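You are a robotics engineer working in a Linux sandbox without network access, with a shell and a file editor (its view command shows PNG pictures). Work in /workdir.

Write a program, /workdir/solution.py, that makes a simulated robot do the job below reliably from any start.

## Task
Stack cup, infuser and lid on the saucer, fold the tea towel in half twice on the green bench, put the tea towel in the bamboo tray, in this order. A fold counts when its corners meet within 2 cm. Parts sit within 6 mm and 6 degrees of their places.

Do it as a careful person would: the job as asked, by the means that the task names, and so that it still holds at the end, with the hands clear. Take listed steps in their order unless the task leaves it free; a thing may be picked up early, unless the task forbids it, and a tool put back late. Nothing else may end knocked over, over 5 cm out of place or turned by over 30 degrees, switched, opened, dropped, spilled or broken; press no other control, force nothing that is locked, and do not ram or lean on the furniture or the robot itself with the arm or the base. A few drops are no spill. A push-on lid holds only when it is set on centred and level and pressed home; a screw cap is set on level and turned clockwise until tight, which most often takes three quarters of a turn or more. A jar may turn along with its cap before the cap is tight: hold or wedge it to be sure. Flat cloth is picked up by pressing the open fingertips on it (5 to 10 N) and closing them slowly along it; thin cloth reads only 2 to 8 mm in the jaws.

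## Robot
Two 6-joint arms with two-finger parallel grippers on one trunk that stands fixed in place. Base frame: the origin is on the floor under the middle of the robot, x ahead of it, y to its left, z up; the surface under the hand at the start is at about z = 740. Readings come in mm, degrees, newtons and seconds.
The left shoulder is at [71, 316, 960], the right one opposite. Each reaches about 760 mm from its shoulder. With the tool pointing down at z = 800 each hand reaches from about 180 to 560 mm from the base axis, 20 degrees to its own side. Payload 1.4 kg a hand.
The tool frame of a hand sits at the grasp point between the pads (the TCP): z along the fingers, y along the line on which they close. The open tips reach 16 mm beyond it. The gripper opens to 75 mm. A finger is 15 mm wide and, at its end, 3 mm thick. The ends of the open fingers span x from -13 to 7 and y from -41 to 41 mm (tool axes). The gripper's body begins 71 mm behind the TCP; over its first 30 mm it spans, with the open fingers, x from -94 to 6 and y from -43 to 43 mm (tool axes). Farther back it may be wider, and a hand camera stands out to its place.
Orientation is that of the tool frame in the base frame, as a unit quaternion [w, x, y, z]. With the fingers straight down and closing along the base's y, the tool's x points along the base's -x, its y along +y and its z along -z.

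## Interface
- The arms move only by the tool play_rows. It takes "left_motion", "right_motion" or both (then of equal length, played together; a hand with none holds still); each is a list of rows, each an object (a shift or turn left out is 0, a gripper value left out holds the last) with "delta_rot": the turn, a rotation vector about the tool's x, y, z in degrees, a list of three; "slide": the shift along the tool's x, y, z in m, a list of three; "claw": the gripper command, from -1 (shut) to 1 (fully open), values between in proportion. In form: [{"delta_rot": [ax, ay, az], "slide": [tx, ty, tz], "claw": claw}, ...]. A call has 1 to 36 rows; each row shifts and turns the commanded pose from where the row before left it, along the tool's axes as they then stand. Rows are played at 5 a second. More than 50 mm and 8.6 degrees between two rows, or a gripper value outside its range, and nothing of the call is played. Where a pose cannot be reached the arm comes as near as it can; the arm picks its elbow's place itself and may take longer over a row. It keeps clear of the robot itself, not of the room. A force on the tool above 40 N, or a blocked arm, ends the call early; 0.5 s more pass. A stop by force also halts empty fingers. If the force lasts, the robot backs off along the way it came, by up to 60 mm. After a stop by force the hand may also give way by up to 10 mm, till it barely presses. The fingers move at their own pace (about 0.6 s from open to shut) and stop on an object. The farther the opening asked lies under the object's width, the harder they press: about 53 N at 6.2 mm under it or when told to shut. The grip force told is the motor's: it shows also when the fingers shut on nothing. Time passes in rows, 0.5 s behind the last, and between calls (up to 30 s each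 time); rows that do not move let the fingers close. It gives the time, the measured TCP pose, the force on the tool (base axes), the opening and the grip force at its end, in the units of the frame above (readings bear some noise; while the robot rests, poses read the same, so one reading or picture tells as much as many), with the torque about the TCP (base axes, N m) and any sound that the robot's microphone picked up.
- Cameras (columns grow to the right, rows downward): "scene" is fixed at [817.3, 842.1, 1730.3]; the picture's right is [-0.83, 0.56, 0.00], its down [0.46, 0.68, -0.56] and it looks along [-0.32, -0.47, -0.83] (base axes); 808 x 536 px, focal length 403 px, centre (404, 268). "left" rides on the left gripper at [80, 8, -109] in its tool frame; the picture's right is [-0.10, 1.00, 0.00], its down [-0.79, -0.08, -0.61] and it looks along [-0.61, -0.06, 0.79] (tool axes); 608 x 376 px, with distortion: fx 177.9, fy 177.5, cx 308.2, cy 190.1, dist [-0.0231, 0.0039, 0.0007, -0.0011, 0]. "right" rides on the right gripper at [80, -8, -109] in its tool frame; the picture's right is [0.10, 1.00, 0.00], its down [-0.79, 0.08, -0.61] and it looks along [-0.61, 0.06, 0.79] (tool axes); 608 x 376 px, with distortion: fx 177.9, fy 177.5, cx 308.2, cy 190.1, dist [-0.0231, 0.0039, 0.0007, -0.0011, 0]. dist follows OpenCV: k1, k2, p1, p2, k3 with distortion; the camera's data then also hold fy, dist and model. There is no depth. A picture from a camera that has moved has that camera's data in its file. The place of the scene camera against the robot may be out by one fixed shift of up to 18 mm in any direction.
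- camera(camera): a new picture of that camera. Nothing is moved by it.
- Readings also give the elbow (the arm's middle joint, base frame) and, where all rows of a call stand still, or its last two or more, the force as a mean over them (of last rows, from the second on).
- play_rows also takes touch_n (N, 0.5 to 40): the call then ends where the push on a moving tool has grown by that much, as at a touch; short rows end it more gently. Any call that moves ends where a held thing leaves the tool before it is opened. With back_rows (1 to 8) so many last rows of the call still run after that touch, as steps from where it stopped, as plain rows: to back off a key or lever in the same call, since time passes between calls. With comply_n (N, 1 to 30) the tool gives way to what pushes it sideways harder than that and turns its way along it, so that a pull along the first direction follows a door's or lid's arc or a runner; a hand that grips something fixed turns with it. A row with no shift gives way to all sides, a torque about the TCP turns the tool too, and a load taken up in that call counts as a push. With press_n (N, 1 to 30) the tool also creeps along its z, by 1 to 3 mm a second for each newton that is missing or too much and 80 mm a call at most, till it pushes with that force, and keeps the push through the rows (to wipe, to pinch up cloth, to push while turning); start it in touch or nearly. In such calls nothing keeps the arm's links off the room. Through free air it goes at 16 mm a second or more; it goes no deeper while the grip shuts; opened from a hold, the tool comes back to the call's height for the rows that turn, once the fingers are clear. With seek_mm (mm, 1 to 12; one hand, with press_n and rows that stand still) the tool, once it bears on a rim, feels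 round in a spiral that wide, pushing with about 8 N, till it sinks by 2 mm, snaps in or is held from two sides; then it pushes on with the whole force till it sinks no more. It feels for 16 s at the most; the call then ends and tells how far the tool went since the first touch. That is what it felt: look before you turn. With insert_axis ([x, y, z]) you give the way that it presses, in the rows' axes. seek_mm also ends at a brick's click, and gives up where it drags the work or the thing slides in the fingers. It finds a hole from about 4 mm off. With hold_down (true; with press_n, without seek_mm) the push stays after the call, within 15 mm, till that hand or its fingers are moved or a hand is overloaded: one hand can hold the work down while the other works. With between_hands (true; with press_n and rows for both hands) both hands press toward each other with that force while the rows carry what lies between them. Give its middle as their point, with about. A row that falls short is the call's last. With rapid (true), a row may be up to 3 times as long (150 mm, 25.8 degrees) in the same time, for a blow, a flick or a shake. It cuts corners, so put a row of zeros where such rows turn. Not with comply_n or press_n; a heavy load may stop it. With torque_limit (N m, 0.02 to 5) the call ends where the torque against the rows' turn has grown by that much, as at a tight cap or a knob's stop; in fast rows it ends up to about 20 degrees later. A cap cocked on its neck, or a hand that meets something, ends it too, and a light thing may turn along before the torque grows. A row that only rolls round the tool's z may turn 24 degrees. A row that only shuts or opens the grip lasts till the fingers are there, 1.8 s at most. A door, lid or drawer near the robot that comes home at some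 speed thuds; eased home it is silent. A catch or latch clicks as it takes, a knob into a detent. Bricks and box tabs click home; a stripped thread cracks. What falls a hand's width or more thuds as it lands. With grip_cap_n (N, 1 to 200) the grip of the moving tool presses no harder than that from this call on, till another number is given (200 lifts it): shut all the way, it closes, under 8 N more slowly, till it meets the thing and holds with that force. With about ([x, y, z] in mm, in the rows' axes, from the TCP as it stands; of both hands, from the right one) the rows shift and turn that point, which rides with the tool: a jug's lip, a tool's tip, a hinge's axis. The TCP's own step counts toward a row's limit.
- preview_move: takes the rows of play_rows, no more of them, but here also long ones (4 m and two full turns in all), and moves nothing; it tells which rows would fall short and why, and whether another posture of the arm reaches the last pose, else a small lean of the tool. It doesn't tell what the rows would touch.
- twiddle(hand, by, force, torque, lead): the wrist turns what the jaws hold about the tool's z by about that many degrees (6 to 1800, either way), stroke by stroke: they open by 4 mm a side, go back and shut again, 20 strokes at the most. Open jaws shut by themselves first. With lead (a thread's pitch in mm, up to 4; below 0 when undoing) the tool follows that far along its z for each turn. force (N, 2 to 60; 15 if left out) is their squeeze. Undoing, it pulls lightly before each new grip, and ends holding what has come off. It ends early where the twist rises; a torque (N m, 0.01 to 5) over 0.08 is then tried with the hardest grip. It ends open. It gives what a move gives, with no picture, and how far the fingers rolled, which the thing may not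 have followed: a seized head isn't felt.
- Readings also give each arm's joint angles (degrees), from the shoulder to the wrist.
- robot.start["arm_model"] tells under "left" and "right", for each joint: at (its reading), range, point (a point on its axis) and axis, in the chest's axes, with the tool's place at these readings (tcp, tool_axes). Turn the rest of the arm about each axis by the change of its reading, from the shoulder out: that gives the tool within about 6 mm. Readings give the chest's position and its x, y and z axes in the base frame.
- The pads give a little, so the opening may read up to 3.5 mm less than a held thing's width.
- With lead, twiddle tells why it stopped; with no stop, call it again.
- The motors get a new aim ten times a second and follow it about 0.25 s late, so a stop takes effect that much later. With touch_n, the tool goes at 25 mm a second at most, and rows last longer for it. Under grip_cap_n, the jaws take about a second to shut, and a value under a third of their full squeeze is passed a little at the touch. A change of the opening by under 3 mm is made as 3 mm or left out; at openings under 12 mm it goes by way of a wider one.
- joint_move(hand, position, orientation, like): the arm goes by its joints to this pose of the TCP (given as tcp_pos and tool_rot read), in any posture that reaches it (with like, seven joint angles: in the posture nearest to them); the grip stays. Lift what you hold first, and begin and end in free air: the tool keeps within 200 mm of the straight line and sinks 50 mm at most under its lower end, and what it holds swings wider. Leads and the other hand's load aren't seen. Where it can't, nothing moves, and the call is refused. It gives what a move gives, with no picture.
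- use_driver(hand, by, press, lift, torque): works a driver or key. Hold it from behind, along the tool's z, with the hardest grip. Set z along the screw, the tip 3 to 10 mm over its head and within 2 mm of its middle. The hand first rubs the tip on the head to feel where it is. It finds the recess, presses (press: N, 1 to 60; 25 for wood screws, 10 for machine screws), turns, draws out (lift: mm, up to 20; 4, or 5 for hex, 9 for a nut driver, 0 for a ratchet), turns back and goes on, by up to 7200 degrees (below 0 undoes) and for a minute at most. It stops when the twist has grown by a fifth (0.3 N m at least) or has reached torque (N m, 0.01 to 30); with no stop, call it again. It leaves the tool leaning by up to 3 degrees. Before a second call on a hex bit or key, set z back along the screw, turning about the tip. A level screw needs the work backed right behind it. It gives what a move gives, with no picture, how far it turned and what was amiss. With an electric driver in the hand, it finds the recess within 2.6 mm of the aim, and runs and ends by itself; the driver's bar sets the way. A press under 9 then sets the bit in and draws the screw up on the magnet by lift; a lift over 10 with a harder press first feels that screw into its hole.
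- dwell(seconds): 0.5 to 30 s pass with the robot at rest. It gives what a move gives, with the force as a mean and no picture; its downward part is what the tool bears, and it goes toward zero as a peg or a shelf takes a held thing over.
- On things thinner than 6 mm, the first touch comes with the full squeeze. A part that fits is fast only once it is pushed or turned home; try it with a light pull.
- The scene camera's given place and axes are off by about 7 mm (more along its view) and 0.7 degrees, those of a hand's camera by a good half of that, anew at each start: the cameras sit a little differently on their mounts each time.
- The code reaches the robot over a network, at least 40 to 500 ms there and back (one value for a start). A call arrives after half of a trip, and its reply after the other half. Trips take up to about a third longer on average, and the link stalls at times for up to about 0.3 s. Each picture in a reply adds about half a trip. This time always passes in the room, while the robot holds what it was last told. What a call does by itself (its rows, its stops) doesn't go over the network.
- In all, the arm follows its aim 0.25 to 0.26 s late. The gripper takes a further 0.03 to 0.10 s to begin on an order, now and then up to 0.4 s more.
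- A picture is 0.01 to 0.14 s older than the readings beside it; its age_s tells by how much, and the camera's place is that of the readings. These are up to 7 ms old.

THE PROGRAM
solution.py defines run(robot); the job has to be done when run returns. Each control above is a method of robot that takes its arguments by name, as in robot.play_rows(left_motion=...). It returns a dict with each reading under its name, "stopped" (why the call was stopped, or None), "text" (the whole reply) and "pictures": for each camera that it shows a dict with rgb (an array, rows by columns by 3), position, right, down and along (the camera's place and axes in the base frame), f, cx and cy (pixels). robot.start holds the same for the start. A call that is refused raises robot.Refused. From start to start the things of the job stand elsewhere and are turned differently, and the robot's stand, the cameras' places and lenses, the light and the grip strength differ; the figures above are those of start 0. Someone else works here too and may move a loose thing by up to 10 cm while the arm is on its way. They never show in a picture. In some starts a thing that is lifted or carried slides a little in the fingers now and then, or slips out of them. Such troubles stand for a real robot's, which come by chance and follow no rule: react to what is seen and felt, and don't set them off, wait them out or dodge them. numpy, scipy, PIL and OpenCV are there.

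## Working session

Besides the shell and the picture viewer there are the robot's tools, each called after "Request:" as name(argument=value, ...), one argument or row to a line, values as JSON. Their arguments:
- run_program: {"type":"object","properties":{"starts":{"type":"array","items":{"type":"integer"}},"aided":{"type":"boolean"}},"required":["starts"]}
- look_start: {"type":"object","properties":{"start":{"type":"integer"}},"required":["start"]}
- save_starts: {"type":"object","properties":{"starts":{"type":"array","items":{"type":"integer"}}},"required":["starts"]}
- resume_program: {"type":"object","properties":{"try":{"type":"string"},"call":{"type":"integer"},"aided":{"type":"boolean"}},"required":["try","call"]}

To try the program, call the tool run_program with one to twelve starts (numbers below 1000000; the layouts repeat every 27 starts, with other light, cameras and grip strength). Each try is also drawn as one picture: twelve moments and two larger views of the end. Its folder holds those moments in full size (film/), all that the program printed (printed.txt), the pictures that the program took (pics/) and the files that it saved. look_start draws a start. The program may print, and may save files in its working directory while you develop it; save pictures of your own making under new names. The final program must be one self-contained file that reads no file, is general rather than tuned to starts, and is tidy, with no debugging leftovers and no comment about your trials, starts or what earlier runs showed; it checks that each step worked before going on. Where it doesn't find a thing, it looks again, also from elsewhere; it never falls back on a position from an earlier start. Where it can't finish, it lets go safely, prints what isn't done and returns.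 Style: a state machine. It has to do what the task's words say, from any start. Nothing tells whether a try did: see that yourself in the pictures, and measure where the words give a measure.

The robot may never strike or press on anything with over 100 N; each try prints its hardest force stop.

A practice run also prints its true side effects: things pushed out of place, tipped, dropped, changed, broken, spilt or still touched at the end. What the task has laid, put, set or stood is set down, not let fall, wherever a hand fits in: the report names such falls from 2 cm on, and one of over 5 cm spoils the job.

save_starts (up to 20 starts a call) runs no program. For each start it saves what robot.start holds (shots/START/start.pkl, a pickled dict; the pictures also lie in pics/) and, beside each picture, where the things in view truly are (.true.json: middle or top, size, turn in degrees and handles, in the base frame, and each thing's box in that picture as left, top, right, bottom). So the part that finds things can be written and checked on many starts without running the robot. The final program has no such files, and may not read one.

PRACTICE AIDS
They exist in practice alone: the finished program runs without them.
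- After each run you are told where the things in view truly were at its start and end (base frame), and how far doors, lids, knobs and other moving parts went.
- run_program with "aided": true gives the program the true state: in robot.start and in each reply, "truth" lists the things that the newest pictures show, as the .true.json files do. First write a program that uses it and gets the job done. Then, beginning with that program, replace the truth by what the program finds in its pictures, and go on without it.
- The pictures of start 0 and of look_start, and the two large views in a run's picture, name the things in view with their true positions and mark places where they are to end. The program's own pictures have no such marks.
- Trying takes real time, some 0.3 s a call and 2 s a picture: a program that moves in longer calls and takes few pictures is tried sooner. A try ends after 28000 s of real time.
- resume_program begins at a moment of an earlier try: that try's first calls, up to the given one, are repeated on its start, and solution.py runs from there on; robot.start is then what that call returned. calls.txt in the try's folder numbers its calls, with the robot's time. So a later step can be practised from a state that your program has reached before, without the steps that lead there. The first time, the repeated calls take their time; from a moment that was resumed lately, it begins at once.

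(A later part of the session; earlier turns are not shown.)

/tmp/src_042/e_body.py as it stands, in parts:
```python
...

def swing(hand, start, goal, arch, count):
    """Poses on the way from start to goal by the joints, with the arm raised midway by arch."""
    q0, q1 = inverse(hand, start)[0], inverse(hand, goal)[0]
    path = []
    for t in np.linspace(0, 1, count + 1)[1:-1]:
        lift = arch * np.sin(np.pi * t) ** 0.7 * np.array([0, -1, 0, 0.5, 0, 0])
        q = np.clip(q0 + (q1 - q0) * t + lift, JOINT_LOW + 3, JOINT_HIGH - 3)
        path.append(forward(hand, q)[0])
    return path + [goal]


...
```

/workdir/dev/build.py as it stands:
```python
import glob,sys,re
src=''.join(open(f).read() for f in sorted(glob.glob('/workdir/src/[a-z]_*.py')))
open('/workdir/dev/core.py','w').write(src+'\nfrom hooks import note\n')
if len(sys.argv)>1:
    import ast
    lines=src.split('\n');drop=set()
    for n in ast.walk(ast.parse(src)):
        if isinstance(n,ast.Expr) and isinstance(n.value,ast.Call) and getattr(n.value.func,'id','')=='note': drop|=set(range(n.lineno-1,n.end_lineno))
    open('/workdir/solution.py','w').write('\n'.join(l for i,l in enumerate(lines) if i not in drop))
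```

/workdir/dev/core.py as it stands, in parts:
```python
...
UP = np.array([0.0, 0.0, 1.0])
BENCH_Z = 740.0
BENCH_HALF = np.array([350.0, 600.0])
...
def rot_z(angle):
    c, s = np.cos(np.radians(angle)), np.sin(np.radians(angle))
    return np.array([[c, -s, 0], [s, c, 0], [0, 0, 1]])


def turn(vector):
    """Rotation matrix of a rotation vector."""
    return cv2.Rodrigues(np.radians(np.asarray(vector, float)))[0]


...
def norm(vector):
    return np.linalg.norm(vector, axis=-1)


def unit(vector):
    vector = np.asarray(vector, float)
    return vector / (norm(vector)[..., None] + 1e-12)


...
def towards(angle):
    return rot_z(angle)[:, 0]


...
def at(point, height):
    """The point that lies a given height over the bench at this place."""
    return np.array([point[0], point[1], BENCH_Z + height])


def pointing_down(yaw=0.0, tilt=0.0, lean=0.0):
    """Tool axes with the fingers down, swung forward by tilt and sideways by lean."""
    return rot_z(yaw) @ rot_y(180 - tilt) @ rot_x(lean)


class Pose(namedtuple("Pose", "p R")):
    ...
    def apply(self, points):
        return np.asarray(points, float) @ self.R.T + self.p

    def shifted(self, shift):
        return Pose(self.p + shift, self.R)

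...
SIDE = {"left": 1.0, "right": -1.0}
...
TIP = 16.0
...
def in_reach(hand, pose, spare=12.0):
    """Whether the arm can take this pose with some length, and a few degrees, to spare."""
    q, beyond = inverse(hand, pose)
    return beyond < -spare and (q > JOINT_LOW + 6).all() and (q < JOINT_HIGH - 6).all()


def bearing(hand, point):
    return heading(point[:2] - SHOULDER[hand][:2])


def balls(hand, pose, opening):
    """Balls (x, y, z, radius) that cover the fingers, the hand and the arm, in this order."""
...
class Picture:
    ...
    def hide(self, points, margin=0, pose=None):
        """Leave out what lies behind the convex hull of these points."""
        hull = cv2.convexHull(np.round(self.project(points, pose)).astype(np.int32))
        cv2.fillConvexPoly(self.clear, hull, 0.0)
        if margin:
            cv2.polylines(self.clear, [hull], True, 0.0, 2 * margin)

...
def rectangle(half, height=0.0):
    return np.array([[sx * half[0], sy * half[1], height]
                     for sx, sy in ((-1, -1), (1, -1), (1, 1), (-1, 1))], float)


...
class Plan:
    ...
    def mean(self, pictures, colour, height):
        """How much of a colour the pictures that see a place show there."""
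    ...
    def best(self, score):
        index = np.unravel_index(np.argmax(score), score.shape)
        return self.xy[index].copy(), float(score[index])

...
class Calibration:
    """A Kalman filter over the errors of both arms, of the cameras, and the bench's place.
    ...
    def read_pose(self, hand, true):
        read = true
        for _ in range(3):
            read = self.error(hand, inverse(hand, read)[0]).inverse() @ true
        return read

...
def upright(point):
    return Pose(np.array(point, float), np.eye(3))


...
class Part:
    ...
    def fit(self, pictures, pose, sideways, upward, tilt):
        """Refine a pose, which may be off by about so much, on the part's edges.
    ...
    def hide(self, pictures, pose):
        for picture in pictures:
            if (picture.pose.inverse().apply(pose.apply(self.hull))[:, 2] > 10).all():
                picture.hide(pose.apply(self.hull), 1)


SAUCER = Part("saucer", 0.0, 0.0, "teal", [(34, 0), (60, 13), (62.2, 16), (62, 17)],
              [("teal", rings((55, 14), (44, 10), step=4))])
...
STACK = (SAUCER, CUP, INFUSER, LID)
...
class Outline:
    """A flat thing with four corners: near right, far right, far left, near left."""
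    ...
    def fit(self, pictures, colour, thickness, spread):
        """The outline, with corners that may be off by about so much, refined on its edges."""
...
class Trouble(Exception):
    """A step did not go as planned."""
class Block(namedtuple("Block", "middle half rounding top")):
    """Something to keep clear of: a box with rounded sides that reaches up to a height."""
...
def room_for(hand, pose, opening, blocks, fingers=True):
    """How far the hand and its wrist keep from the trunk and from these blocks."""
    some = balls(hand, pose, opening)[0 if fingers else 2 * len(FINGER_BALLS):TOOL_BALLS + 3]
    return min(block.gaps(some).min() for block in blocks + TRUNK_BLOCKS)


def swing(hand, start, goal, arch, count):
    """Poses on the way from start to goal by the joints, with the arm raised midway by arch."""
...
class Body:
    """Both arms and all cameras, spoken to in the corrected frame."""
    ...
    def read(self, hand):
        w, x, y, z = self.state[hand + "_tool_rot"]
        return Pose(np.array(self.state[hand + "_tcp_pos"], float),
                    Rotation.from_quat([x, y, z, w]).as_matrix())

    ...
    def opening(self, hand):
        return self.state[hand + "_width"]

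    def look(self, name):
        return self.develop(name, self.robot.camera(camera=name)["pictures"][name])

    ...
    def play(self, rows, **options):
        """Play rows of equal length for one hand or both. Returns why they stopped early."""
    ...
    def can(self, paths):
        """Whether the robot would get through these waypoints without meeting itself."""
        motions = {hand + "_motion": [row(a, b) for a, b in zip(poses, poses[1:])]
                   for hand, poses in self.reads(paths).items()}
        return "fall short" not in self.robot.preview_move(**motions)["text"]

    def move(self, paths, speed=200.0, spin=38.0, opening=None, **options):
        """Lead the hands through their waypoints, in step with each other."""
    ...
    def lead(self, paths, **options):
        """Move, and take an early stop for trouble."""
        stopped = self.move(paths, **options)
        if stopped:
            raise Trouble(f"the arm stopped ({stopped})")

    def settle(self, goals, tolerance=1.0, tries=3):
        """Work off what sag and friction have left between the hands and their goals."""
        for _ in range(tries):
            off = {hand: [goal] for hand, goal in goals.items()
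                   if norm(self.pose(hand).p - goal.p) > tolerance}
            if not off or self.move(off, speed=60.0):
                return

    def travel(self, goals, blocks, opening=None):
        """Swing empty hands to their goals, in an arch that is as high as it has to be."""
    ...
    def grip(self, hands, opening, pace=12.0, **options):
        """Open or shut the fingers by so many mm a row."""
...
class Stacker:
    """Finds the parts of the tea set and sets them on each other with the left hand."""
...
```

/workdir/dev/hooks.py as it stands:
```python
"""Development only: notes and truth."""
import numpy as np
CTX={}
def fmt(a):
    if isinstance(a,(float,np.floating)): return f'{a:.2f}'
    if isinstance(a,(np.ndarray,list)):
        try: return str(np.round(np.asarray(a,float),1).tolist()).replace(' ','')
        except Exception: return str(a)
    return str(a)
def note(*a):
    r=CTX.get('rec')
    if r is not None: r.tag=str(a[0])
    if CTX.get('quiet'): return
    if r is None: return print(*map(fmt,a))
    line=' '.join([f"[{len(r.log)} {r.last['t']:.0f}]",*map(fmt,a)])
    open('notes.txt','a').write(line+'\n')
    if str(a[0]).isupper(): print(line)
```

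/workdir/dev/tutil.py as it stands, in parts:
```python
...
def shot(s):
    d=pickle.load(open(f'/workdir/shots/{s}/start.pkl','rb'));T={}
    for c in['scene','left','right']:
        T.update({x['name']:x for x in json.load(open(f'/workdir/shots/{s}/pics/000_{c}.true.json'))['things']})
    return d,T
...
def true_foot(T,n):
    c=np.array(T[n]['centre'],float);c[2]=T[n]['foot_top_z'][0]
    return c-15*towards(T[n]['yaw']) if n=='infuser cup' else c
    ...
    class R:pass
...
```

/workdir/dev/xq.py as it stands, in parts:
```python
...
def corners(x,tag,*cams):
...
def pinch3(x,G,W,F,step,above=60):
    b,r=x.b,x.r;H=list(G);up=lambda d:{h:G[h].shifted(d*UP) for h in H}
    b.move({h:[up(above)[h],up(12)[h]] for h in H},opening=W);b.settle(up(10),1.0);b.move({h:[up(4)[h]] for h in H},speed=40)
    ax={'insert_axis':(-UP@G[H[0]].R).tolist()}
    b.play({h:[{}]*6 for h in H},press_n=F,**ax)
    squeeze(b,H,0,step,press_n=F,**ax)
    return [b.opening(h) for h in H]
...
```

```bash
cd /workdir; cat /tmp/l.py; python3 /tmp/l.py; cat /tmp/v4.py /tmp/vc.py; cat /tmp/tw.py
```

```text
import sys;sys.path.insert(0,'/workdir/dev')
from tutil import *
for s in range(27):
    d,T=shot(s);b=np.array(T['green bench']['top']);C=np.array(T['tea towel']['own_corners']) if 'tea towel' in T else np.zeros((4,3));c=C.mean(0)
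    f=lambda n:(T[n]['centre'][:2] if n in T else None)
    I=lambda a:None if a is None else [int(v) for v in a]
    print(s,'bench',I(b[:2]),'towel',I(c[:2]),'yaw',int(heading(C[1]-C[0])),'sau',I(f('saucer')),'dy',int(f('saucer')[1]-62-(b[1]-258)) if f('saucer') else None,'cup',I(f('infuser cup')),'inf',I(f('steel infuser')),'lid',I(f('cup lid')),'L',I(d['left_tcp_pos']),'R',I(d['right_tcp_pos']))
0 bench [595, 50] towel [421, 46] yaw -3 sau [477, 398] dy 544 cup [308, 425] inf [432, 558] lid [693, 327] L [174, 531, 1024] R [274, 15, 957]
1 bench [495, -50] towel [337, -51] yaw -2 sau [372, 409] dy 655 cup [217, 299] inf [336, 251] lid [661, 382] L [308, 245, 958] R [274, 5, 958]
2 bench [545, 50] towel [424, 60] yaw 0 sau [454, 390] dy 536 cup [258, 361] inf [590, 336] lid [391, 543] L [299, 361, 1032] R [271, 26, 958]
3 bench [545, 0] towel [471, 16] yaw 1 sau [475, 334] dy 530 cup [268, 405] inf [715, 350] lid [452, 471] L [351, 294, 978] R [272, -16, 958]
4 bench [545, -200] towel [385, -202] yaw 1 sau [438, 134] dy 530 cup [281, 247] inf [660, 63] lid [560, 215] L [310, 123, 1003] R [294, -157, 1003]
5 bench [595, 50] towel [427, 63] yaw 4 sau [473, 415] dy 561 cup [319, 376] inf [652, 495] lid [688, 261] L [319, 369, 995] R [272, -7, 958]
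6 bench [545, -50] towel [429, -54] yaw 0 sau [333, 410] dy 656 cup [327, 246] inf [656, 260] lid [629, 418] L [324, 224, 979] R [268, -55, 1001]
7 bench [545, 50] towel [452, 55] yaw 6 sau [441, 368] dy 514 cup [276, 360] inf [682, 299] lid [537, 513] L [178, 530, 994] R [273, -9, 958]
8 bench [545, -50] towel [397, -29] yaw -3 sau [486, 256] dy 502 cup [264, 371] inf [743, 234] lid [476, 386] L [374, 283, 957] R [322, -86, 958]
9 bench [495, 0] towel [351, 26] yaw -2 sau [403, 325] dy 521 cup [216, 439] inf [615, 293] lid [432, 503] L [321, 286, 1001] R [273, 7, 958]
10 bench [595, 0] towel [443, 15] yaw 3 sau [479, 338] dy 534 cup [338, 399] inf [713, 211] lid [514, 471] L [201, 518, 959] R [272, -20, 959]
11 bench [495, -50] towel [336, -19] yaw 0 sau [363, 295] dy 541 cup [215, 260] inf [627, 168] lid [457, 450] L [214, 510, 957] R [270, -44, 958]
12 bench [545, -100] towel [390, -106] yaw 0 sau [291, 284] dy 580 cup [503, 393] inf [667, 73] lid [657, 306] L [344, 194, 958] R [268, -54, 984]
13 bench [595, -50] towel [490, -47] yaw 6 sau [355, 435] dy 681 cup [320, 268] inf [667, 305] lid [548, 328] L [360, 251, 958] R [268, -55, 958]
14 bench [595, 0] towel [417, 13] yaw -2 sau [454, 385] dy 581 cup [322, 310] inf [652, 352] lid [570, 512] L [283, 276, 990] R [273, 8, 959]
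15 bench [495, -50] towel [341, -20] yaw 3 sau [374, 298] dy 544 cup [215, 325] inf [579, 139] lid [489, 474] L [324, 227, 988] R [270, -24, 959]
16 bench [595, 0] towel [507, -8] yaw 1 sau [516, 313] dy 509 cup [318, 414] inf [720, 327] lid [512, 450] L [307, 302, 1012] R [269, -48, 958]
17 bench [545, 0] towel [378, -2] yaw 1 sau [460, 343] dy 539 cup [242, 377] inf [599, 383] lid [731, 358] L [301, 255, 957] R [273, -22, 958]
18 bench [545, -100] towel [397, -107] yaw 2 sau [483, 215] dy 511 cup [241, 248] inf [700, 361] lid [716, 233] L [325, 224, 958] R [318, -99, 959]
19 bench [545, -50] towel [376, -58] yaw -2 sau [400, 442] dy 688 cup [330, 254] inf [613, 257] lid [542, 420] L [202, 517, 959] R [271, -26, 959]
20 bench [495, -50] towel [378, -41] yaw -3 sau [359, 265] dy 511 cup [213, 267] inf [640, 184] lid [363, 417] L [336, 204, 978] R [269, -47, 958]
21 bench [595, -100] towel [460, -94] yaw 0 sau [493, 241] dy 537 cup [328, 221] inf [675, 129] lid [557, 397] L [327, 223, 982] R [321, -94, 957]
22 bench [545, 0] towel [459, 31] yaw -14 sau [382, 490] dy 686 cup [291, 305] inf [534, 354] lid [660, 500] L [209, 614, 959] R [273, -1, 959]
23 bench [645, -150] towel [510, -144] yaw 0 sau [557, 174] dy 520 cup [374, 231] inf [737, 51] lid [531, 325] L [261, 462, 957] R [348, -182, 958]
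24 bench [595, -100] towel [445, -89] yaw 0 sau [469, 238] dy 534 cup [326, 282] inf [615, 227] lid [602, 385] L [236, 492, 957] R [317, -103, 958]
25 bench [545, -50] towel [387, -20] yaw 1 sau [457, 272] dy 518 cup [269, 379] inf [635, 170] lid [646, 341] L [317, 270, 1004] R [272, -32, 982]
26 bench [495, -100] towel [336, -109] yaw -1 sau [366, 341] dy 637 cup [212, 256] inf [593, 196] lid [615, 346] L [341, 268, 959] R [399, -301, 959]
# v4 RUNS items cols : small crops; item = cam:tag
import sys;sys.path.insert(0,'/workdir/dev')
from tutil import *
ims=[]
for run in sys.argv[1].split(','):
    import glob
    run=glob.glob(f'/workdir/runs/{run}*')[0]
    d=pickle.load(open(f'{run}/data.pkl','rb'))
    for item in sys.argv[2].split(','):
        cam,tag=item.split(':')
        L=[p for p in d['pics'] if p['cam'][0]==cam and p['tag']==tag]
        if not L: ims.append(np.zeros((260,330,3)));continue
        p=L[-1];im=np.array(p['rgb']).astype(np.uint8)
        if cam=='s':
            t=tr(p['truth']).get('tea towel') if p['truth'] else None;c=Picture(p,campose(p)).project(np.array([t['centre']]))[0].astype(int) if t else np.array([400,268])
            im=np.pad(im,((100,100),(100,100),(0,0)))[c[1]+35:c[1]+165,c[0]+18:c[0]+183];im=cv2.resize(im,(330,260),interpolation=cv2.INTER_CUBIC)
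        else: im=np.ascontiguousarray(im[::-1,::-1][116:376,139:469])
        cv2.putText(im,f"{run.split('/')[-1][:3]} {cam} {tag}",(5,14),0,.5,(255,255,0),1);ims.append(im)
grid(ims,int(sys.argv[3]) if len(sys.argv)>3 else len(sys.argv[2].split(',')))
# vc RUN calls cols [k]: crops of hand pictures by call number
import sys,glob;sys.path.insert(0,'/workdir/dev')
from tutil import *
ims=[];k=float(sys.argv[4]) if len(sys.argv)>4 else 1.5
for run,calls in zip(sys.argv[1].split(','),sys.argv[2].split('/')):
    d=pickle.load(open(sorted(glob.glob(f'/workdir/runs/{run}*/data.pkl'),key=len)[0],'rb'))
    for c in calls.split(','):
        p=min(d['pics'],key=lambda p:abs(p['call']-int(c)));im=np.clip(np.array(p['rgb'])*1.25,0,255).astype(np.uint8)
        im=im[::-1,::-1][110:290,200:400] if p['cam']!='scene' else cv2.resize(im,(270,180),interpolation=cv2.INTER_AREA)
        im=cv2.resize(im,None,fx=k,fy=k,interpolation=cv2.INTER_CUBIC);cv2.putText(im,f"{run} {p['call']}",(4,14),0,.5,(255,255,0),1);ims.append(im)
grid(ims,int(sys.argv[3]))
import sys;sys.path.insert(0,'/workdir/dev')
from tutil import *
ims=[];E=[];F=[]
for s in range(40):
    d,T=shot(s)
    class R: start=d
    b=Body(R);pics=[b.develop(n,d['pictures'][n]) for n in('scene','left','right')];B=b.calibration.bench;top=np.array(T['green bench']['top'])
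    for n in NAMES: getattr(sys.modules['core'],NAMES[n]).hide(pics,upright(B.apply(true_foot(T,n)-top)))
    o=Outline.find(pics,B,'cloth',1,'blue');t=Outline.find(pics,B,'wood',30)
    C=B.apply(np.array(T['tea towel']['own_corners'])-top);tc=B.apply([-150,-370,0])
    e=(o.corners-C)[:,:2] if o else np.full((4,2),999);f=np.r_[(t.middle-tc)[:2],t.yaw,t.depths.mean(),t.widths.mean()] if t else np.full(5,999);E.append(e);F.append(f)
    if abs(e).max()>9 or abs(f[:2]).max()>8:
        print(s,e.round().tolist(),f);pl=Plan(B.p,BENCH_HALF-4,4.);ims.append(np.dstack([pl.mean(pics,'wood',15),pl.mean(pics,'cloth',0),pl.mean(pics,'blue',0)])*255)
E=np.array(E);F=np.array(F);print(np.median(E,0).ravel(),np.median(abs(E),0).ravel(),np.median(F,0),F.std(0))
if ims: grid(ims[:12],4,k=1.2)
```

View /workdir/start0/pics/000_scene.png

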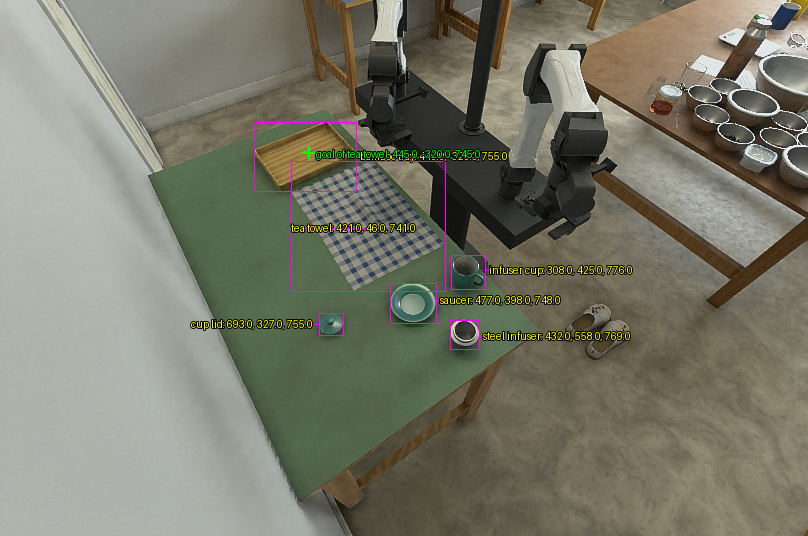

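```bash
cd /workdir; cat > src/g_towel.py <<'EOF'


# ---------------------------------------------------------------------------- folding

Fold = namedtuple("Fold", "axis way apart trail widths")
FOLDS = (Fold(towards(0), towards(-90), 15.0, 0.0, (0.8, 9.0)),
         Fold(towards(90), towards(0), 0.0, 20.0, (2.8, 12.0)))
Pinch = namedtuple("Pinch", "ahead left yaw tilt")
PINCH_OPENING = 48.0
PRESS = 7.0
NEAREST_HEM = 288.0
TRAY_HEIGHT = 30.0
LEANS = sorted((0.4 * abs(about) + abs(across) + 1e-3 * (about ** 2 + across ** 2), about, across)
               for about in range(-60, 61, 5) for across in range(-30, 31, 5))
SKEWS = sorted((0.5 * tilt + abs(yaw) + 3 * abs(lean), tilt, yaw, lean) for tilt in range(0, 17, 2)
               for yaw in range(-18, 19, 3) for lean in range(-6, 7, 2))


def on_tips(point, height, R):
    """The tool's pose with its fingertips so high over a place."""
    return Pose(at(point, height) - TIP * R[:, 2], R)


def tips(pose):
    return pose.apply([0, 0, TIP])


def raised(poses, height):
    return {hand: pose.shifted(height * UP) for hand, pose in poses.items()}


def direct(poses):
    return {hand: [pose] for hand, pose in poses.items()}


class Folder:
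    """Folds the towel with both hands: each fold is lifted by its crease and laid down."""

    def __init__(self, body, stacker):
        self.body, self.stacker = body, stacker
        self.towel = self.tray = self.size = None
        self.folds = 0

    @property
    def fold(self):
        return FOLDS[self.folds]

    @property
    def near_hem(self):
        """How near the towel may lie: on the bench, and with room for a hand beside the trunk."""
        return max(self.body.calibration.bench.p[0] - BENCH_HALF[0] + 15, NEAREST_HEM)

    @property
    def lane(self):
        """From where to where the bench is free between the tray and the saucer."""
        return self.tray.corners[:, 1].max(), self.stacker.where[SAUCER].p[1] - SAUCER.radius

    def blocks(self):
        if self.tray is None:
            return self.stacker.blocks()
        half = np.ptp(self.tray.corners, axis=0)[:2] / 2
        return self.stacker.blocks() + [Block(self.tray.middle, half, 0.0, BENCH_Z + TRAY_HEIGHT)]

    def look(self, *names):
        pictures = [self.body.look(name) for name in names or (*HANDS, "scene")]
        for part, pose in self.stacker.where.items():
            part.hide(pictures, pose)
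        return pictures

    def find(self, pictures):
        bench = self.body.calibration.bench
        towel = Outline.find(pictures, bench, "cloth", 1.0, "blue")
        if towel is None:
            raise Trouble("the towel is not to be seen")
        self.towel = towel
        note("towel", towel)

    def survey(self):
        """Find the towel and the tray from above."""
        bench = self.body.calibration.bench
        middle = bench.p if self.towel is None else self.towel.middle
        goals = {hand: self.reaching(hand, [310, middle[1] + 210 * SIDE[hand]], 220,
                                     pointing_down(-15 * SIDE[hand]), towards(0))[1]
                 for hand in HANDS}
        self.body.travel(goals, self.blocks(), PINCH_OPENING)
        pictures = self.look()
        self.find(pictures)
        self.tray = Outline.find(pictures, self.body.calibration.bench, "wood", TRAY_HEIGHT)
        if self.tray is None:
            raise Trouble("the tray is not to be seen")
        note("tray", self.tray)
        if self.size is None:
            self.size = np.array([self.towel.depths.mean(), self.towel.widths.mean()])

    def reaching(self, hand, point, height, R, axis):
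        """The pose in reach that is nearest to the one wished, and how far it differs.

        It leans about the given axis rather than across it."""
        for cost, about, across in LEANS:
            pose = on_tips(point, height, turn(about * axis) @ turn(across * np.cross(axis, UP)) @ R)
            if self.body.reaches(hand, pose):
                return cost, pose
        raise Trouble(f"a place is out of the {hand} hand's reach")

    def press(self, poses):
        """Set the open fingertips on the cloth. Returns the options that keep them pressed."""
        body = self.body
        body.lead(direct(raised(poses, 12)))
        body.settle(raised(poses, 10))
        body.move(direct(raised(poses, 4)), speed=40)
        down = unit(sum(-UP @ pose.R for pose in poses.values()))
        pressing = {"press_n": PRESS, "insert_axis": down.tolist()}
        body.play({hand: [{}] * 6 for hand in poses}, **pressing)
        note("pressed", *(body.pose(hand).p - pose.p for hand, pose in poses.items()))
        return pressing

    def rise(self, height, hands=HANDS):
        self.body.move({hand: [self.body.pose(hand).shifted(height * UP)] for hand in hands})

    def shift_needed(self):
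        """How the spread towel has to move for both hands to get at its middle line."""
        towel, (right, left) = self.towel, self.lane
        shift = self.near_hem - towel.point(-1, 0)[0]
        half = np.ptp(towel.corners[:, 1]) / 2 + 10
        y = np.median([right + half, 0.0, left - half, *[(right + left) / 2] * 2 * int(
            left - right < 2 * half)])
        aside = np.clip(y - towel.middle[1], -40, 40)
        return np.array([shift, aside, 0.0]) * (not -35 < shift < 6)

    def slide(self, shift):
        """Draw the towel over the bench, with the fingertips pressed on its leading side."""
        body, ahead = self.body, 0.8 * np.sign(shift[0])
        for tilt in range(0, 46, 3):
            poses = {}
            for hand in HANDS:
                point = self.towel.point(ahead, 0.6 * SIDE[hand])
                poses[hand] = on_tips(point, 0, pointing_down(bearing(hand, point), tilt))
            if all(body.reaches(hand, pose.shifted(way), 20) for hand, pose in poses.items()
                   for way in (0 * UP, 50 * UP, shift, shift + 50 * UP)):
                break
        note("slide", shift, tilt)
        body.travel(raised(poses, 50), self.blocks(), PINCH_OPENING)
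        pressing = self.press(poses)
        body.move({hand: [body.pose(hand).shifted(share * shift) for share in (0.5, 1)]
                   for hand in HANDS}, speed=50, **pressing)
        note("slid", *(body.pose(hand).p - pose.p for hand, pose in poses.items()))
        self.rise(50)

    def pinch_choices(self):
        """The ways to share the ends of the next crease between the hands."""
        if self.folds:
            width = self.towel.widths.mean()
            return [{"left": Pinch(0, 1 - 70 / width, -90, 22),
                     "right": Pinch(0, 50 / width - 1, 90, 22)}]
        share = 1 - 70 / self.size[0]
        return [{near: Pinch(-share, 0, 0, 25), far: Pinch(share, 0, 0, 32)}
                for near, far in (HANDS, HANDS[::-1])]

    def pinch_pose(self, hand, pinch):
        """The pose in reach that comes nearest to a pinch, and how far it differs."""
        point = self.towel.point(pinch.ahead, pinch.left)
        for cost, tilt, yaw, lean in SKEWS:
            pose = on_tips(point, 0, pointing_down(self.towel.yaw + pinch.yaw + yaw,
                                                   pinch.tilt + tilt, lean))
            if self.body.reaches(hand, pose):
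                note("skew", hand, tilt, yaw, lean)
                return cost, pose
        raise Trouble(f"the towel is out of the {hand} hand's reach")

    def laying(self, poses):
        """The hands' ways from a pinch: up till the towel hangs free, then down in an arc that
        lays both its halves out. Returns how far they differ from the ones wished, too."""
        fold, (right, left) = self.fold, self.lane
        hang = abs(fold.way[:2]) @ self.size / 2 - 19
        middle = sum(map(tips, poses.values())) / 2
        if self.folds:
            end = np.array([self.near_hem + 12 + hang, middle[1], 0])
        else:
            spine = max(right + 36, min(-self.size[1] / 4 - 20, left - hang - 116))
            end = np.array([self.near_hem + self.size[0] / 2, spine, 0])
        top = end - (hang + 83) * fold.way
        stations = [(middle, 60, 0, 0), (0.7 * middle + 0.3 * top, hang - 10, 0.5, 0)]
        stations += [(end - run * fold.way, height, 1, trail) for run, height, trail in (
            (hang + 83, hang + 42, 0), (hang - 7, hang - 2, 0.3), (0.545 * hang, 0.72 * hang, 0.6),
            (0.28 * hang, 0.38 * hang, 0.9), (18, 19, 1), (0, 10, 1))]
        costs, paths = [], {hand: [] for hand in HANDS}
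        for place, height, turned, trail in stations:
            spin = rot_z(-turned * self.towel.yaw)
            axis = spin @ rot_z(self.towel.yaw) @ fold.axis
            for hand, pose in poses.items():
                offset = spin @ (tips(pose) - middle)
                lean = turn((trail * fold.trail - SIDE[hand] * fold.apart) * axis)
                cost, pose = self.reaching(hand, place + offset + 1.5 * unit(offset), height,
                                           lean @ spin @ pose.R, axis)
                costs.append(cost)
                paths[hand].append(pose)
        note("laying", costs)
        return np.mean(costs), paths

    def plan_fold(self):
        """The easiest pinches that the hands can take and fold by, with their poses."""
        body, plans = self.body, []
        for pinches in self.pinch_choices():
            try:
                costs, poses = zip(*(self.pinch_pose(hand, pinches[hand]) for hand in HANDS))
                poses = dict(zip(HANDS, poses))
                cost, paths = self.laying(poses)
            except Trouble:
                continue
            room = min(room_for(hand, pose, PINCH_OPENING, self.blocks())
                       for hand in HANDS for pose in [poses[hand]] + paths[hand])
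            note("plan", pinches["left"].ahead, costs, cost, room)
            plans.append((sum(costs) + cost + 5 * max(0, 10 - room), pinches, poses, paths))
        for _, pinches, poses, paths in sorted(plans, key=lambda plan: plan[0]):
            hovers = {hand: self.reaching(hand, tips(pose) + [0, 45 * SIDE[hand], 0], 85, pose.R,
                                          self.fold.axis)[1] for hand, pose in poses.items()}
            if body.can({hand: swing(hand, body.pose(hand), hovers[hand], 6, 6) + [poses[hand]]
                         + paths[hand] for hand in HANDS}):
                return pinches, poses, hovers
            note("REFUSED", pinches["left"].ahead)
        raise Trouble("the hands can't get at the towel's middle")

    def pinch(self):
        """Pinch up both ends of the next crease, each where its own hand sees the middle."""
        body = self.body
        pinches, poses, hovers = self.plan_fold()
        body.travel(hovers, self.blocks(), PINCH_OPENING)
        was, pictures = self.towel, self.look()
        self.find(pictures)
        if norm(self.towel.corners - was.corners).max() > 25:
            raise Trouble("the towel is not where it was")
        for hand, picture in zip(HANDS, pictures):
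            seen = self.towel.fit([picture], "cloth", 1.0, 4.0)
            poses[hand] = on_tips(seen.point(*pinches[hand][:2]), 0, poses[hand].R)
            note("aim", hand, tips(poses[hand]), tips(poses[hand]) - self.towel.point(*pinches[hand][:2]))
        pressing = self.press(poses)
        body.grip(HANDS, 0, 10.0, **pressing)
        way = rot_z(self.towel.yaw) @ self.fold.way
        drawn = self.towel.corners - 19 * np.sign((self.towel.corners - self.towel.middle) @ way)[:, None] * way
        seen = Outline(drawn).fit(self.look(), "cloth", 1.0, 12.0)
        lopsided = [2 * (tips(body.pose(hand)) - seen.point(*pinches[hand][:2])) @ way for hand in HANDS]
        note("PINCHED", [body.opening(hand) for hand in HANDS], lopsided, seen)
        low, high = self.fold.widths
        if not all(low < body.opening(hand) < high for hand in HANDS):
            body.grip(HANDS, PINCH_OPENING, 10.0, **pressing)
            self.rise(60)
            raise Trouble("the pinch did not take the towel")
        return poses

    def lay(self, poses):
        """Lift the pinched towel, lay it down folded and let go."""
        body, fold = self.body, self.fold
        paths = self.laying({hand: on_tips(tips(body.pose(hand)), 0, pose.R)
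                             for hand, pose in poses.items()})[1]
        body.lead({hand: path[:3] for hand, path in paths.items()}, speed=120)
        note("top", [body.opening(hand) for hand in HANDS])
        body.lead({hand: path[3:] for hand, path in paths.items()}, speed=120)
        note("down", *(tips(body.pose(hand)) for hand in HANDS))
        body.grip(HANDS, 30 if self.folds else 45)
        body.move({hand: [body.pose(hand).shifted(10 * fold.way - 45 * body.pose(hand).R[:, 2])]
                   for hand in HANDS}, speed=150)
        self.folds += 1
EOF
python3 - <<'EOF'
import re
p='/workdir/src/e_body.py';s=open(p).read()
s=s.replace('''    def look(self, name):
''','''    def reaches(self, hand, pose, spare=8.0):
        return in_reach(hand, pose, spare - 25) and in_reach(
            hand, self.calibration.read_pose(hand, pose), spare)

    def look(self, name):
''')
open(p,'w').write(s)
EOF
python3 dev/build.py
cat > /tmp/plan2.py <<'EOF'
import sys;sys.path.insert(0,'/workdir/dev')
from tutil import *
import core
L=[]
core.note=lambda *a:L.append(a)
def mutual(a,b):
    A=balls('left',a,48);B=balls('right',b,48);return (norm(A[:,None,:3]-B[None,:,:3])-A[:,None,3]-B[None,:,3]).min()
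for s in (map(int,sys.argv[1].split(',')) if len(sys.argv)>1 else range(27)):
    d,T=shot(s);b=np.array(T['green bench']['top'],float)
    body=Body.__new__(Body);body.calibration=Calibration(b[:2]);st=Stacker(body);f=Folder(body,st)
    p=true_foot(T,'saucer')
    for part in STACK: st.where[part]=upright(at(p,part.seat))
    st.handle=-90
    C=np.array(T['tea towel']['own_corners'],float);C[:,2]=740;f.towel=Outline(C);f.tray=Outline(rectangle([150,112.5])+b+[-150,-370,0]);f.size=np.array([312,455.])
    sh=f.shift_needed();f.towel=Outline(C+sh);o=f'{s} b{b[:2].astype(int)} sh{sh[:2].round()}';t=time.time()
    for k in (0,1):
        f.folds=k;best=None
        for pin in f.pinch_choices():
            L.clear()
            try:
                costs,poses=zip(*(f.pinch_pose(h,pin[h]) for h in HANDS));poses=dict(zip(HANDS,poses));c,paths=f.laying(poses)
            except Trouble as e: continue
            room=min(room_for(h,q,48,f.blocks()) for h in HANDS for q in [poses[h]]+paths[h]);mu=[int(mutual(a,b_)) for a,b_ in zip([poses['left']]+paths['left'],[poses['right']]+paths['right'])]
            tot=sum(costs)+c+5*max(0,10-room)
            if best is None or tot<best[0]: best=(tot,f" | {'L' if pin['left'].ahead>0 else 'R'} {[l[2:] for l in L if l[0]=='skew']} lay {max(L[-1][1]):.0f} room {room:.0f} mut {mu[0]},{min(mu[1:])}",paths)
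        if not best: o+=' NONE';break
        o+=best[1];e=sum(tips(best[2][h][-1]) for h in HANDS)/2
        f.towel=Outline(rectangle([156,112])+at(e+[0,112,0],0))
    print(o,f'{time.time()-t:.1f}s')
EOF
python3 /tmp/plan2.py
```

```text
0 b[595  50] sh[22. -8.] | L [(0, 0, 0), (0, 0, 0)] lay 4 room -0 mut 20,-9 | R [(0, 0, 0), (0, 0, 0)] lay 0 room 42 mut 52,44 0.1s
1 b[495 -50] sh[107.  40.] | L [(0, 0, 0), (0, 0, 0)] lay 4 room -1 mut 7,-9 | R [(0, 0, 0), (0, 0, 0)] lay 0 room 53 mut 52,44 0.1s
2 b[545  50] sh[ 20. -29.] | L [(0, 0, 0), (0, 0, 0)] lay 4 room -0 mut 19,-9 | R [(0, 0, 0), (0, 0, 0)] lay 0 room 42 mut 52,44 0.1s
3 b[545   0] sh[-0. -0.] | L [(0, 0, 0), (0, 0, 0)] lay 4 room -1 mut 0,-9 | R [(0, 0, 0), (0, 0, 0)] lay 0 room 44 mut 52,44 0.1s
4 b[ 545 -200] sh[59. 33.] | R [(0, 0, 0), (0, 0, 0)] lay 6 room -1 mut 16,10 | R [(0, 0, 0), (0, 0, 0)] lay 4 room 5 mut 52,55 0.1s
5 b[595  50] sh[ 16. -20.] | L [(0, 0, 0), (0, 0, 0)] lay 4 room -0 mut 25,-9 | R [(0, 0, 0), (0, 0, 0)] lay 0 room 42 mut 52,44 0.1s
6 b[545 -50] sh[14. 40.] | L [(0, 0, 0), (0, 0, 0)] lay 4 room -0 mut 10,-9 | R [(0, 0, 0), (0, 0, 0)] lay 0 room 53 mut 52,44 0.1s
7 b[545  50] sh[-0. -0.] | L [(0, 0, 0), (0, 0, 0)] lay 4 room -0 mut 23,-9 | R [(0, 0, 0), (0, 0, 0)] lay 0 room 42 mut 52,44 0.1s
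8 b[545 -50] sh[ 46. -24.] | R [(0, 0, 0), (0, 0, 0)] lay 15 room -0 mut 25,42 | R [(0, 0, 0), (0, 0, 0)] lay 0 room 11 mut 52,44 0.1s
9 b[495   0] sh[ 93. -26.] | L [(0, 0, 0), (0, 0, 0)] lay 4 room -1 mut 10,-9 | R [(0, 0, 0), (0, 0, 0)] lay 0 room 44 mut 52,44 0.1s
10 b[595   0] sh[ 0. -0.] | L [(0, 0, 0), (0, 0, 0)] lay 4 room -0 mut 20,-9 | R [(0, 0, 0), (0, 0, 0)] lay 0 room 44 mut 52,44 0.1s
11 b[495 -50] sh[108.  13.] | L [(0, 0, 0), (0, 0, 0)] lay 4 room -1 mut 11,-9 | R [(0, 0, 0), (0, 0, 0)] lay 0 room 53 mut 52,44 0.1s
12 b[ 545 -100] sh[54. 40.] | R [(0, 0, 0), (0, 0, 0)] lay 15 room -0 mut 26,42 | R [(0, 0, 0), (0, 0, 0)] lay 0 room 53 mut 52,44 0.1s
13 b[595 -50] sh[-48.  40.] | L [(0, 0, 0), (0, 0, 0)] lay 4 room -0 mut 21,-9 | R [(0, 0, 0), (0, 0, 0)] lay 0 room 53 mut 52,44 0.1s
14 b[595   0] sh[ 27. -13.] | L [(0, 0, 0), (0, 0, 0)] lay 4 room -1 mut 10,-9 | R [(0, 0, 0), (0, 0, 0)] lay 0 room 44 mut 52,44 0.1s
15 b[495 -50] sh[102.   8.] | L [(0, 0, 0), (0, 0, 0)] lay 4 room -0 mut 15,-9 | R [(0, 0, 0), (0, 0, 0)] lay 0 room 53 mut 52,44 0.1s
16 b[595   0] sh[-63.   9.] | L [(0, 0, 0), (0, 0, 0)] lay 4 room -1 mut 14,-9 | R [(0, 0, 0), (0, 0, 0)] lay 0 room 44 mut 52,44 0.1s
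17 b[545   0] sh[66.  3.] | L [(0, 0, 0), (0, 0, 0)] lay 4 room -0 mut 14,-9 | R [(0, 0, 0), (0, 0, 0)] lay 0 room 44 mut 52,44 0.1s
18 b[ 545 -100] sh[46. 16.] | R [(0, 0, 0), (0, 0, 0)] lay 13 room -0 mut 24,34 | R [(0, 0, 0), (0, 0, 0)] lay 0 room 10 mut 52,49 0.1s
19 b[545 -50] sh[68. 40.] | L [(0, 0, 0), (0, 0, 0)] lay 4 room -1 mut 5,-9 | R [(0, 0, 0), (0, 0, 0)] lay 0 room 53 mut 52,44 0.1s
20 b[495 -50] sh[66. -2.] | R [(0, 0, 0), (0, 0, 0)] lay 15 room -0 mut 24,42 | R [(0, 0, 0), (0, 0, 0)] lay 0 room 53 mut 52,44 0.1s
21 b[ 595 -100] sh[-0.  0.] | R [(0, 0, 0), (0, 0, 0)] lay 15 room -1 mut 23,38 | R [(0, 0, 0), (0, 0, 0)] lay 0 room 12 mut 52,45 0.1s
22 b[545   0] sh[-0. -0.] | L [(0, 0, 0), (0, 0, 0)] lay 4 room -1 mut -15,-9 | R [(0, 0, 0), (0, 0, 0)] lay 0 room 44 mut 52,44 0.1s
23 b[ 645 -150] sh[-44.  18.] | R [(0, 0, 0), (0, 0, 0)] lay 13 room 21 mut 16,18 | R [(0, 0, 0), (0, 0, 0)] lay 4 room 49 mut 52,55 0.1s
24 b[ 595 -100] sh[-0.  0.] | R [(0, 0, 0), (0, 0, 0)] lay 15 room -1 mut 30,39 | R [(0, 0, 0), (0, 0, 0)] lay 0 room 8 mut 52,45 0.1s
25 b[545 -50] sh[ 56. -12.] | L [(0, 0, 0), (0, 0, 0)] lay 4 room -0 mut 6,-9 | R [(0, 0, 0), (0, 0, 0)] lay 0 room 12 mut 52,44 0.1s
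26 b[ 495 -100] sh[108.  40.] | R [(0, 0, 0), (0, 0, 0)] lay 15 room -0 mut 27,42 | R [(0, 0, 0), (0, 0, 0)] lay 0 room 53 mut 52,44 0.1s
```

```bash
cd /workdir; python3 - <<'EOF'
p='/workdir/src/g_towel.py';s=open(p).read()
a=s.index("        y = np.median([right + half");b=s.index("    def slide(self")
s=s[:a]+'''        aside = max(0, right + half - towel.middle[1]) - max(0, towel.middle[1] + half - left)
        return np.array([shift, aside, 0.0]) * (not -35 < shift < 7)

'''+s[b:]
s=s.replace("NEAREST_HEM = 288.0","NEAREST_HEM = 294.0")
s=s.replace('''            room = min(room_for(hand, pose, PINCH_OPENING, self.blocks())
                       for hand in HANDS for pose in [poses[hand]] + paths[hand])
            note("plan", pinches["left"].ahead, costs, cost, room)
            plans.append((sum(costs) + cost + 5 * max(0, 10 - room), pinches, poses, paths))
''','''            ways = [[poses[hand]] + paths[hand] for hand in HANDS]
            room = min(room_for(hand, pose, PINCH_OPENING, self.blocks())
                       for hand, way in zip(HANDS, ways) for pose in way)
            between = min(map(room_between, *ways))
            note("plan", pinches["left"].ahead, costs, cost, room, between)
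            cost += sum(costs) + 5 * max(0, 5 - room) + max(0, 20 - between)
            plans.append((cost, pinches, poses, paths))
''')
open(p,'w').write(s)
p='/workdir/src/e_body.py';s=open(p).read()
s=s.replace('''def swing(hand''','''def room_between(left, right):
    """How far the arms keep from each other with their tools at these poses."""
    some, others = balls("left", left, 0.0)[:, None], balls("right", right, 0.0)
    return (norm(some[..., :3] - others[:, :3]) - some[..., 3] - others[:, 3]).min()


def swing(hand''')
open(p,'w').write(s)
EOF
python3 dev/build.py; sed -i 's/tot=sum(costs)+c+5\*max(0,10-room)/tot=sum(costs)+c+5*max(0,5-room)+max(0,20-min(mu))/' /tmp/plan2.py; python3 /tmp/plan2.py | cut -c1-170
```

```text
0 b[595  50] sh[28.  0.] | R [(0, 0, 0), (4, 0, 0)] lay 15 room 6 mut 2,38 | R [(0, 0, 0), (0, 0, 0)] lay 0 room 42 mut 52,45 0.1s
1 b[495 -50] sh[113.   0.] | R [(0, 0, 0), (0, 0, 0)] lay 18 room 5 mut 21,41 | R [(0, 0, 0), (0, 0, 0)] lay 0 room 56 mut 52,45 0.1s
2 b[545  50] sh[26.  0.] | R [(0, 0, 0), (6, 0, 0)] lay 13 room 6 mut -5,32 | R [(0, 0, 0), (0, 0, 0)] lay 0 room 42 mut 52,45 0.1s
3 b[545   0] sh[-0.  0.] | L [(0, 0, 0), (0, 0, 0)] lay 6 room 5 mut 0,-9 | R [(0, 0, 0), (0, 0, 0)] lay 0 room 44 mut 52,45 0.1s
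4 b[ 545 -200] sh[65.  0.] | R [(12, 0, 0), (0, 0, 0)] lay 6 room -9 mut 38,2 | R [(0, 0, 0), (0, 0, 0)] lay 4 room 5 mut 52,55 0.1s
5 b[595  50] sh[22.  0.] | L [(0, 0, 0), (0, 0, 0)] lay 6 room 6 mut 25,-9 | R [(0, 0, 0), (0, 0, 0)] lay 0 room 42 mut 52,45 0.1s
6 b[545 -50] sh[20.  0.] | R [(0, 0, 0), (0, 0, 0)] lay 18 room 6 mut 20,41 | R [(0, 0, 0), (0, 0, 0)] lay 0 room 56 mut 52,45 0.1s
7 b[545  50] sh[-0. -0.] | L [(0, 0, 0), (0, 0, 0)] lay 6 room 6 mut 23,-9 | R [(0, 0, 0), (0, 0, 0)] lay 0 room 42 mut 52,45 0.1s
8 b[545 -50] sh[ 52. -24.] | R [(0, 0, 0), (0, 0, 0)] lay 18 room 6 mut 22,40 | R [(0, 0, 0), (0, 0, 0)] lay 0 room 10 mut 52,45 0.1s
9 b[495   0] sh[99. -7.] | R [(0, 0, 0), (0, 0, 0)] lay 18 room 5 mut 5,40 | R [(0, 0, 0), (0, 0, 0)] lay 0 room 44 mut 52,45 0.1s
10 b[595   0] sh[0. 0.] | R [(0, 0, 0), (0, 0, 0)] lay 18 room 1 mut 5,40 | R [(0, 0, 0), (0, 0, 0)] lay 0 room 44 mut 52,45 0.1s
11 b[495 -50] sh[114.   0.] | R [(0, 0, 0), (0, 0, 0)] lay 18 room 5 mut 13,40 | R [(0, 0, 0), (0, 0, 0)] lay 0 room 56 mut 52,45 0.1s
12 b[ 545 -100] sh[60.  0.] | R [(0, 0, 0), (0, 0, 0)] lay 18 room 6 mut 24,35 | R [(0, 0, 0), (0, 0, 0)] lay 0 room 56 mut 52,45 0.1s
13 b[595 -50] sh[-42.   0.] | R [(0, 0, 0), (0, 0, 0)] lay 18 room 6 mut 14,32 | R [(0, 0, 0), (0, 0, 0)] lay 0 room 56 mut 52,45 0.1s
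14 b[595   0] sh[33.  0.] | R [(0, 0, 0), (0, 0, 0)] lay 18 room 5 mut 8,41 | R [(0, 0, 0), (0, 0, 0)] lay 0 room 44 mut 52,45 0.1s
15 b[495 -50] sh[108.   0.] | R [(0, 0, 0), (0, 0, 0)] lay 18 room 6 mut 11,40 | R [(0, 0, 0), (0, 0, 0)] lay 0 room 56 mut 52,45 0.1s
16 b[595   0] sh[-57.   0.] | R [(0, 0, 0), (0, 0, 0)] lay 18 room 5 mut 9,40 | R [(0, 0, 0), (0, 0, 0)] lay 0 room 44 mut 52,45 0.1s
17 b[545   0] sh[72.  0.] | R [(0, 0, 0), (0, 0, 0)] lay 18 room 6 mut 8,40 | R [(0, 0, 0), (0, 0, 0)] lay 0 room 44 mut 52,45 0.1s
18 b[ 545 -100] sh[52.  0.] | R [(0, 0, 0), (0, 0, 0)] lay 13 room 6 mut 19,29 | R [(0, 0, 0), (0, 0, 0)] lay 0 room 9 mut 52,50 0.1s
19 b[545 -50] sh[74.  0.] | R [(0, 0, 0), (0, 0, 0)] lay 18 room 5 mut 22,41 | R [(0, 0, 0), (0, 0, 0)] lay 0 room 56 mut 52,45 0.1s
20 b[495 -50] sh[72. -2.] | R [(0, 0, 0), (0, 0, 0)] lay 18 room 6 mut 20,40 | R [(0, 0, 0), (0, 0, 0)] lay 0 room 56 mut 52,45 0.1s
21 b[ 595 -100] sh[-0.  0.] | R [(0, 0, 0), (0, 0, 0)] lay 15 room 5 mut 23,38 | R [(0, 0, 0), (0, 0, 0)] lay 0 room 10 mut 52,46 0.1s
22 b[545   0] sh[-0.  0.] | R [(0, 0, 0), (2, 0, 0)] lay 15 room 5 mut 28,39 | R [(0, 0, 0), (0, 0, 0)] lay 0 room 44 mut 52,45 0.1s
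23 b[ 645 -150] sh[-44.   0.] | R [(0, 0, 0), (0, 0, 0)] lay 13 room 21 mut 13,18 | R [(0, 0, 0), (0, 0, 0)] lay 4 room 49 mut 52,55 0.1s
24 b[ 595 -100] sh[0. 0.] | R [(0, 0, 0), (0, 0, 0)] lay 15 room 2 mut 30,38 | R [(0, 0, 0), (0, 0, 0)] lay 0 room 6 mut 52,47 0.1s
25 b[545 -50] sh[ 62. -12.] | R [(0, 0, 0), (0, 0, 0)] lay 18 room 6 mut 15,40 | R [(0, 0, 0), (0, 0, 0)] lay 0 room 11 mut 52,45 0.1s
26 b[ 495 -100] sh[114.   0.] | R [(0, 0, 0), (0, 0, 0)] lay 18 room 6 mut 29,38 | R [(0, 0, 0), (0, 0, 0)] lay 0 room 56 mut 52,45 0.1s
```

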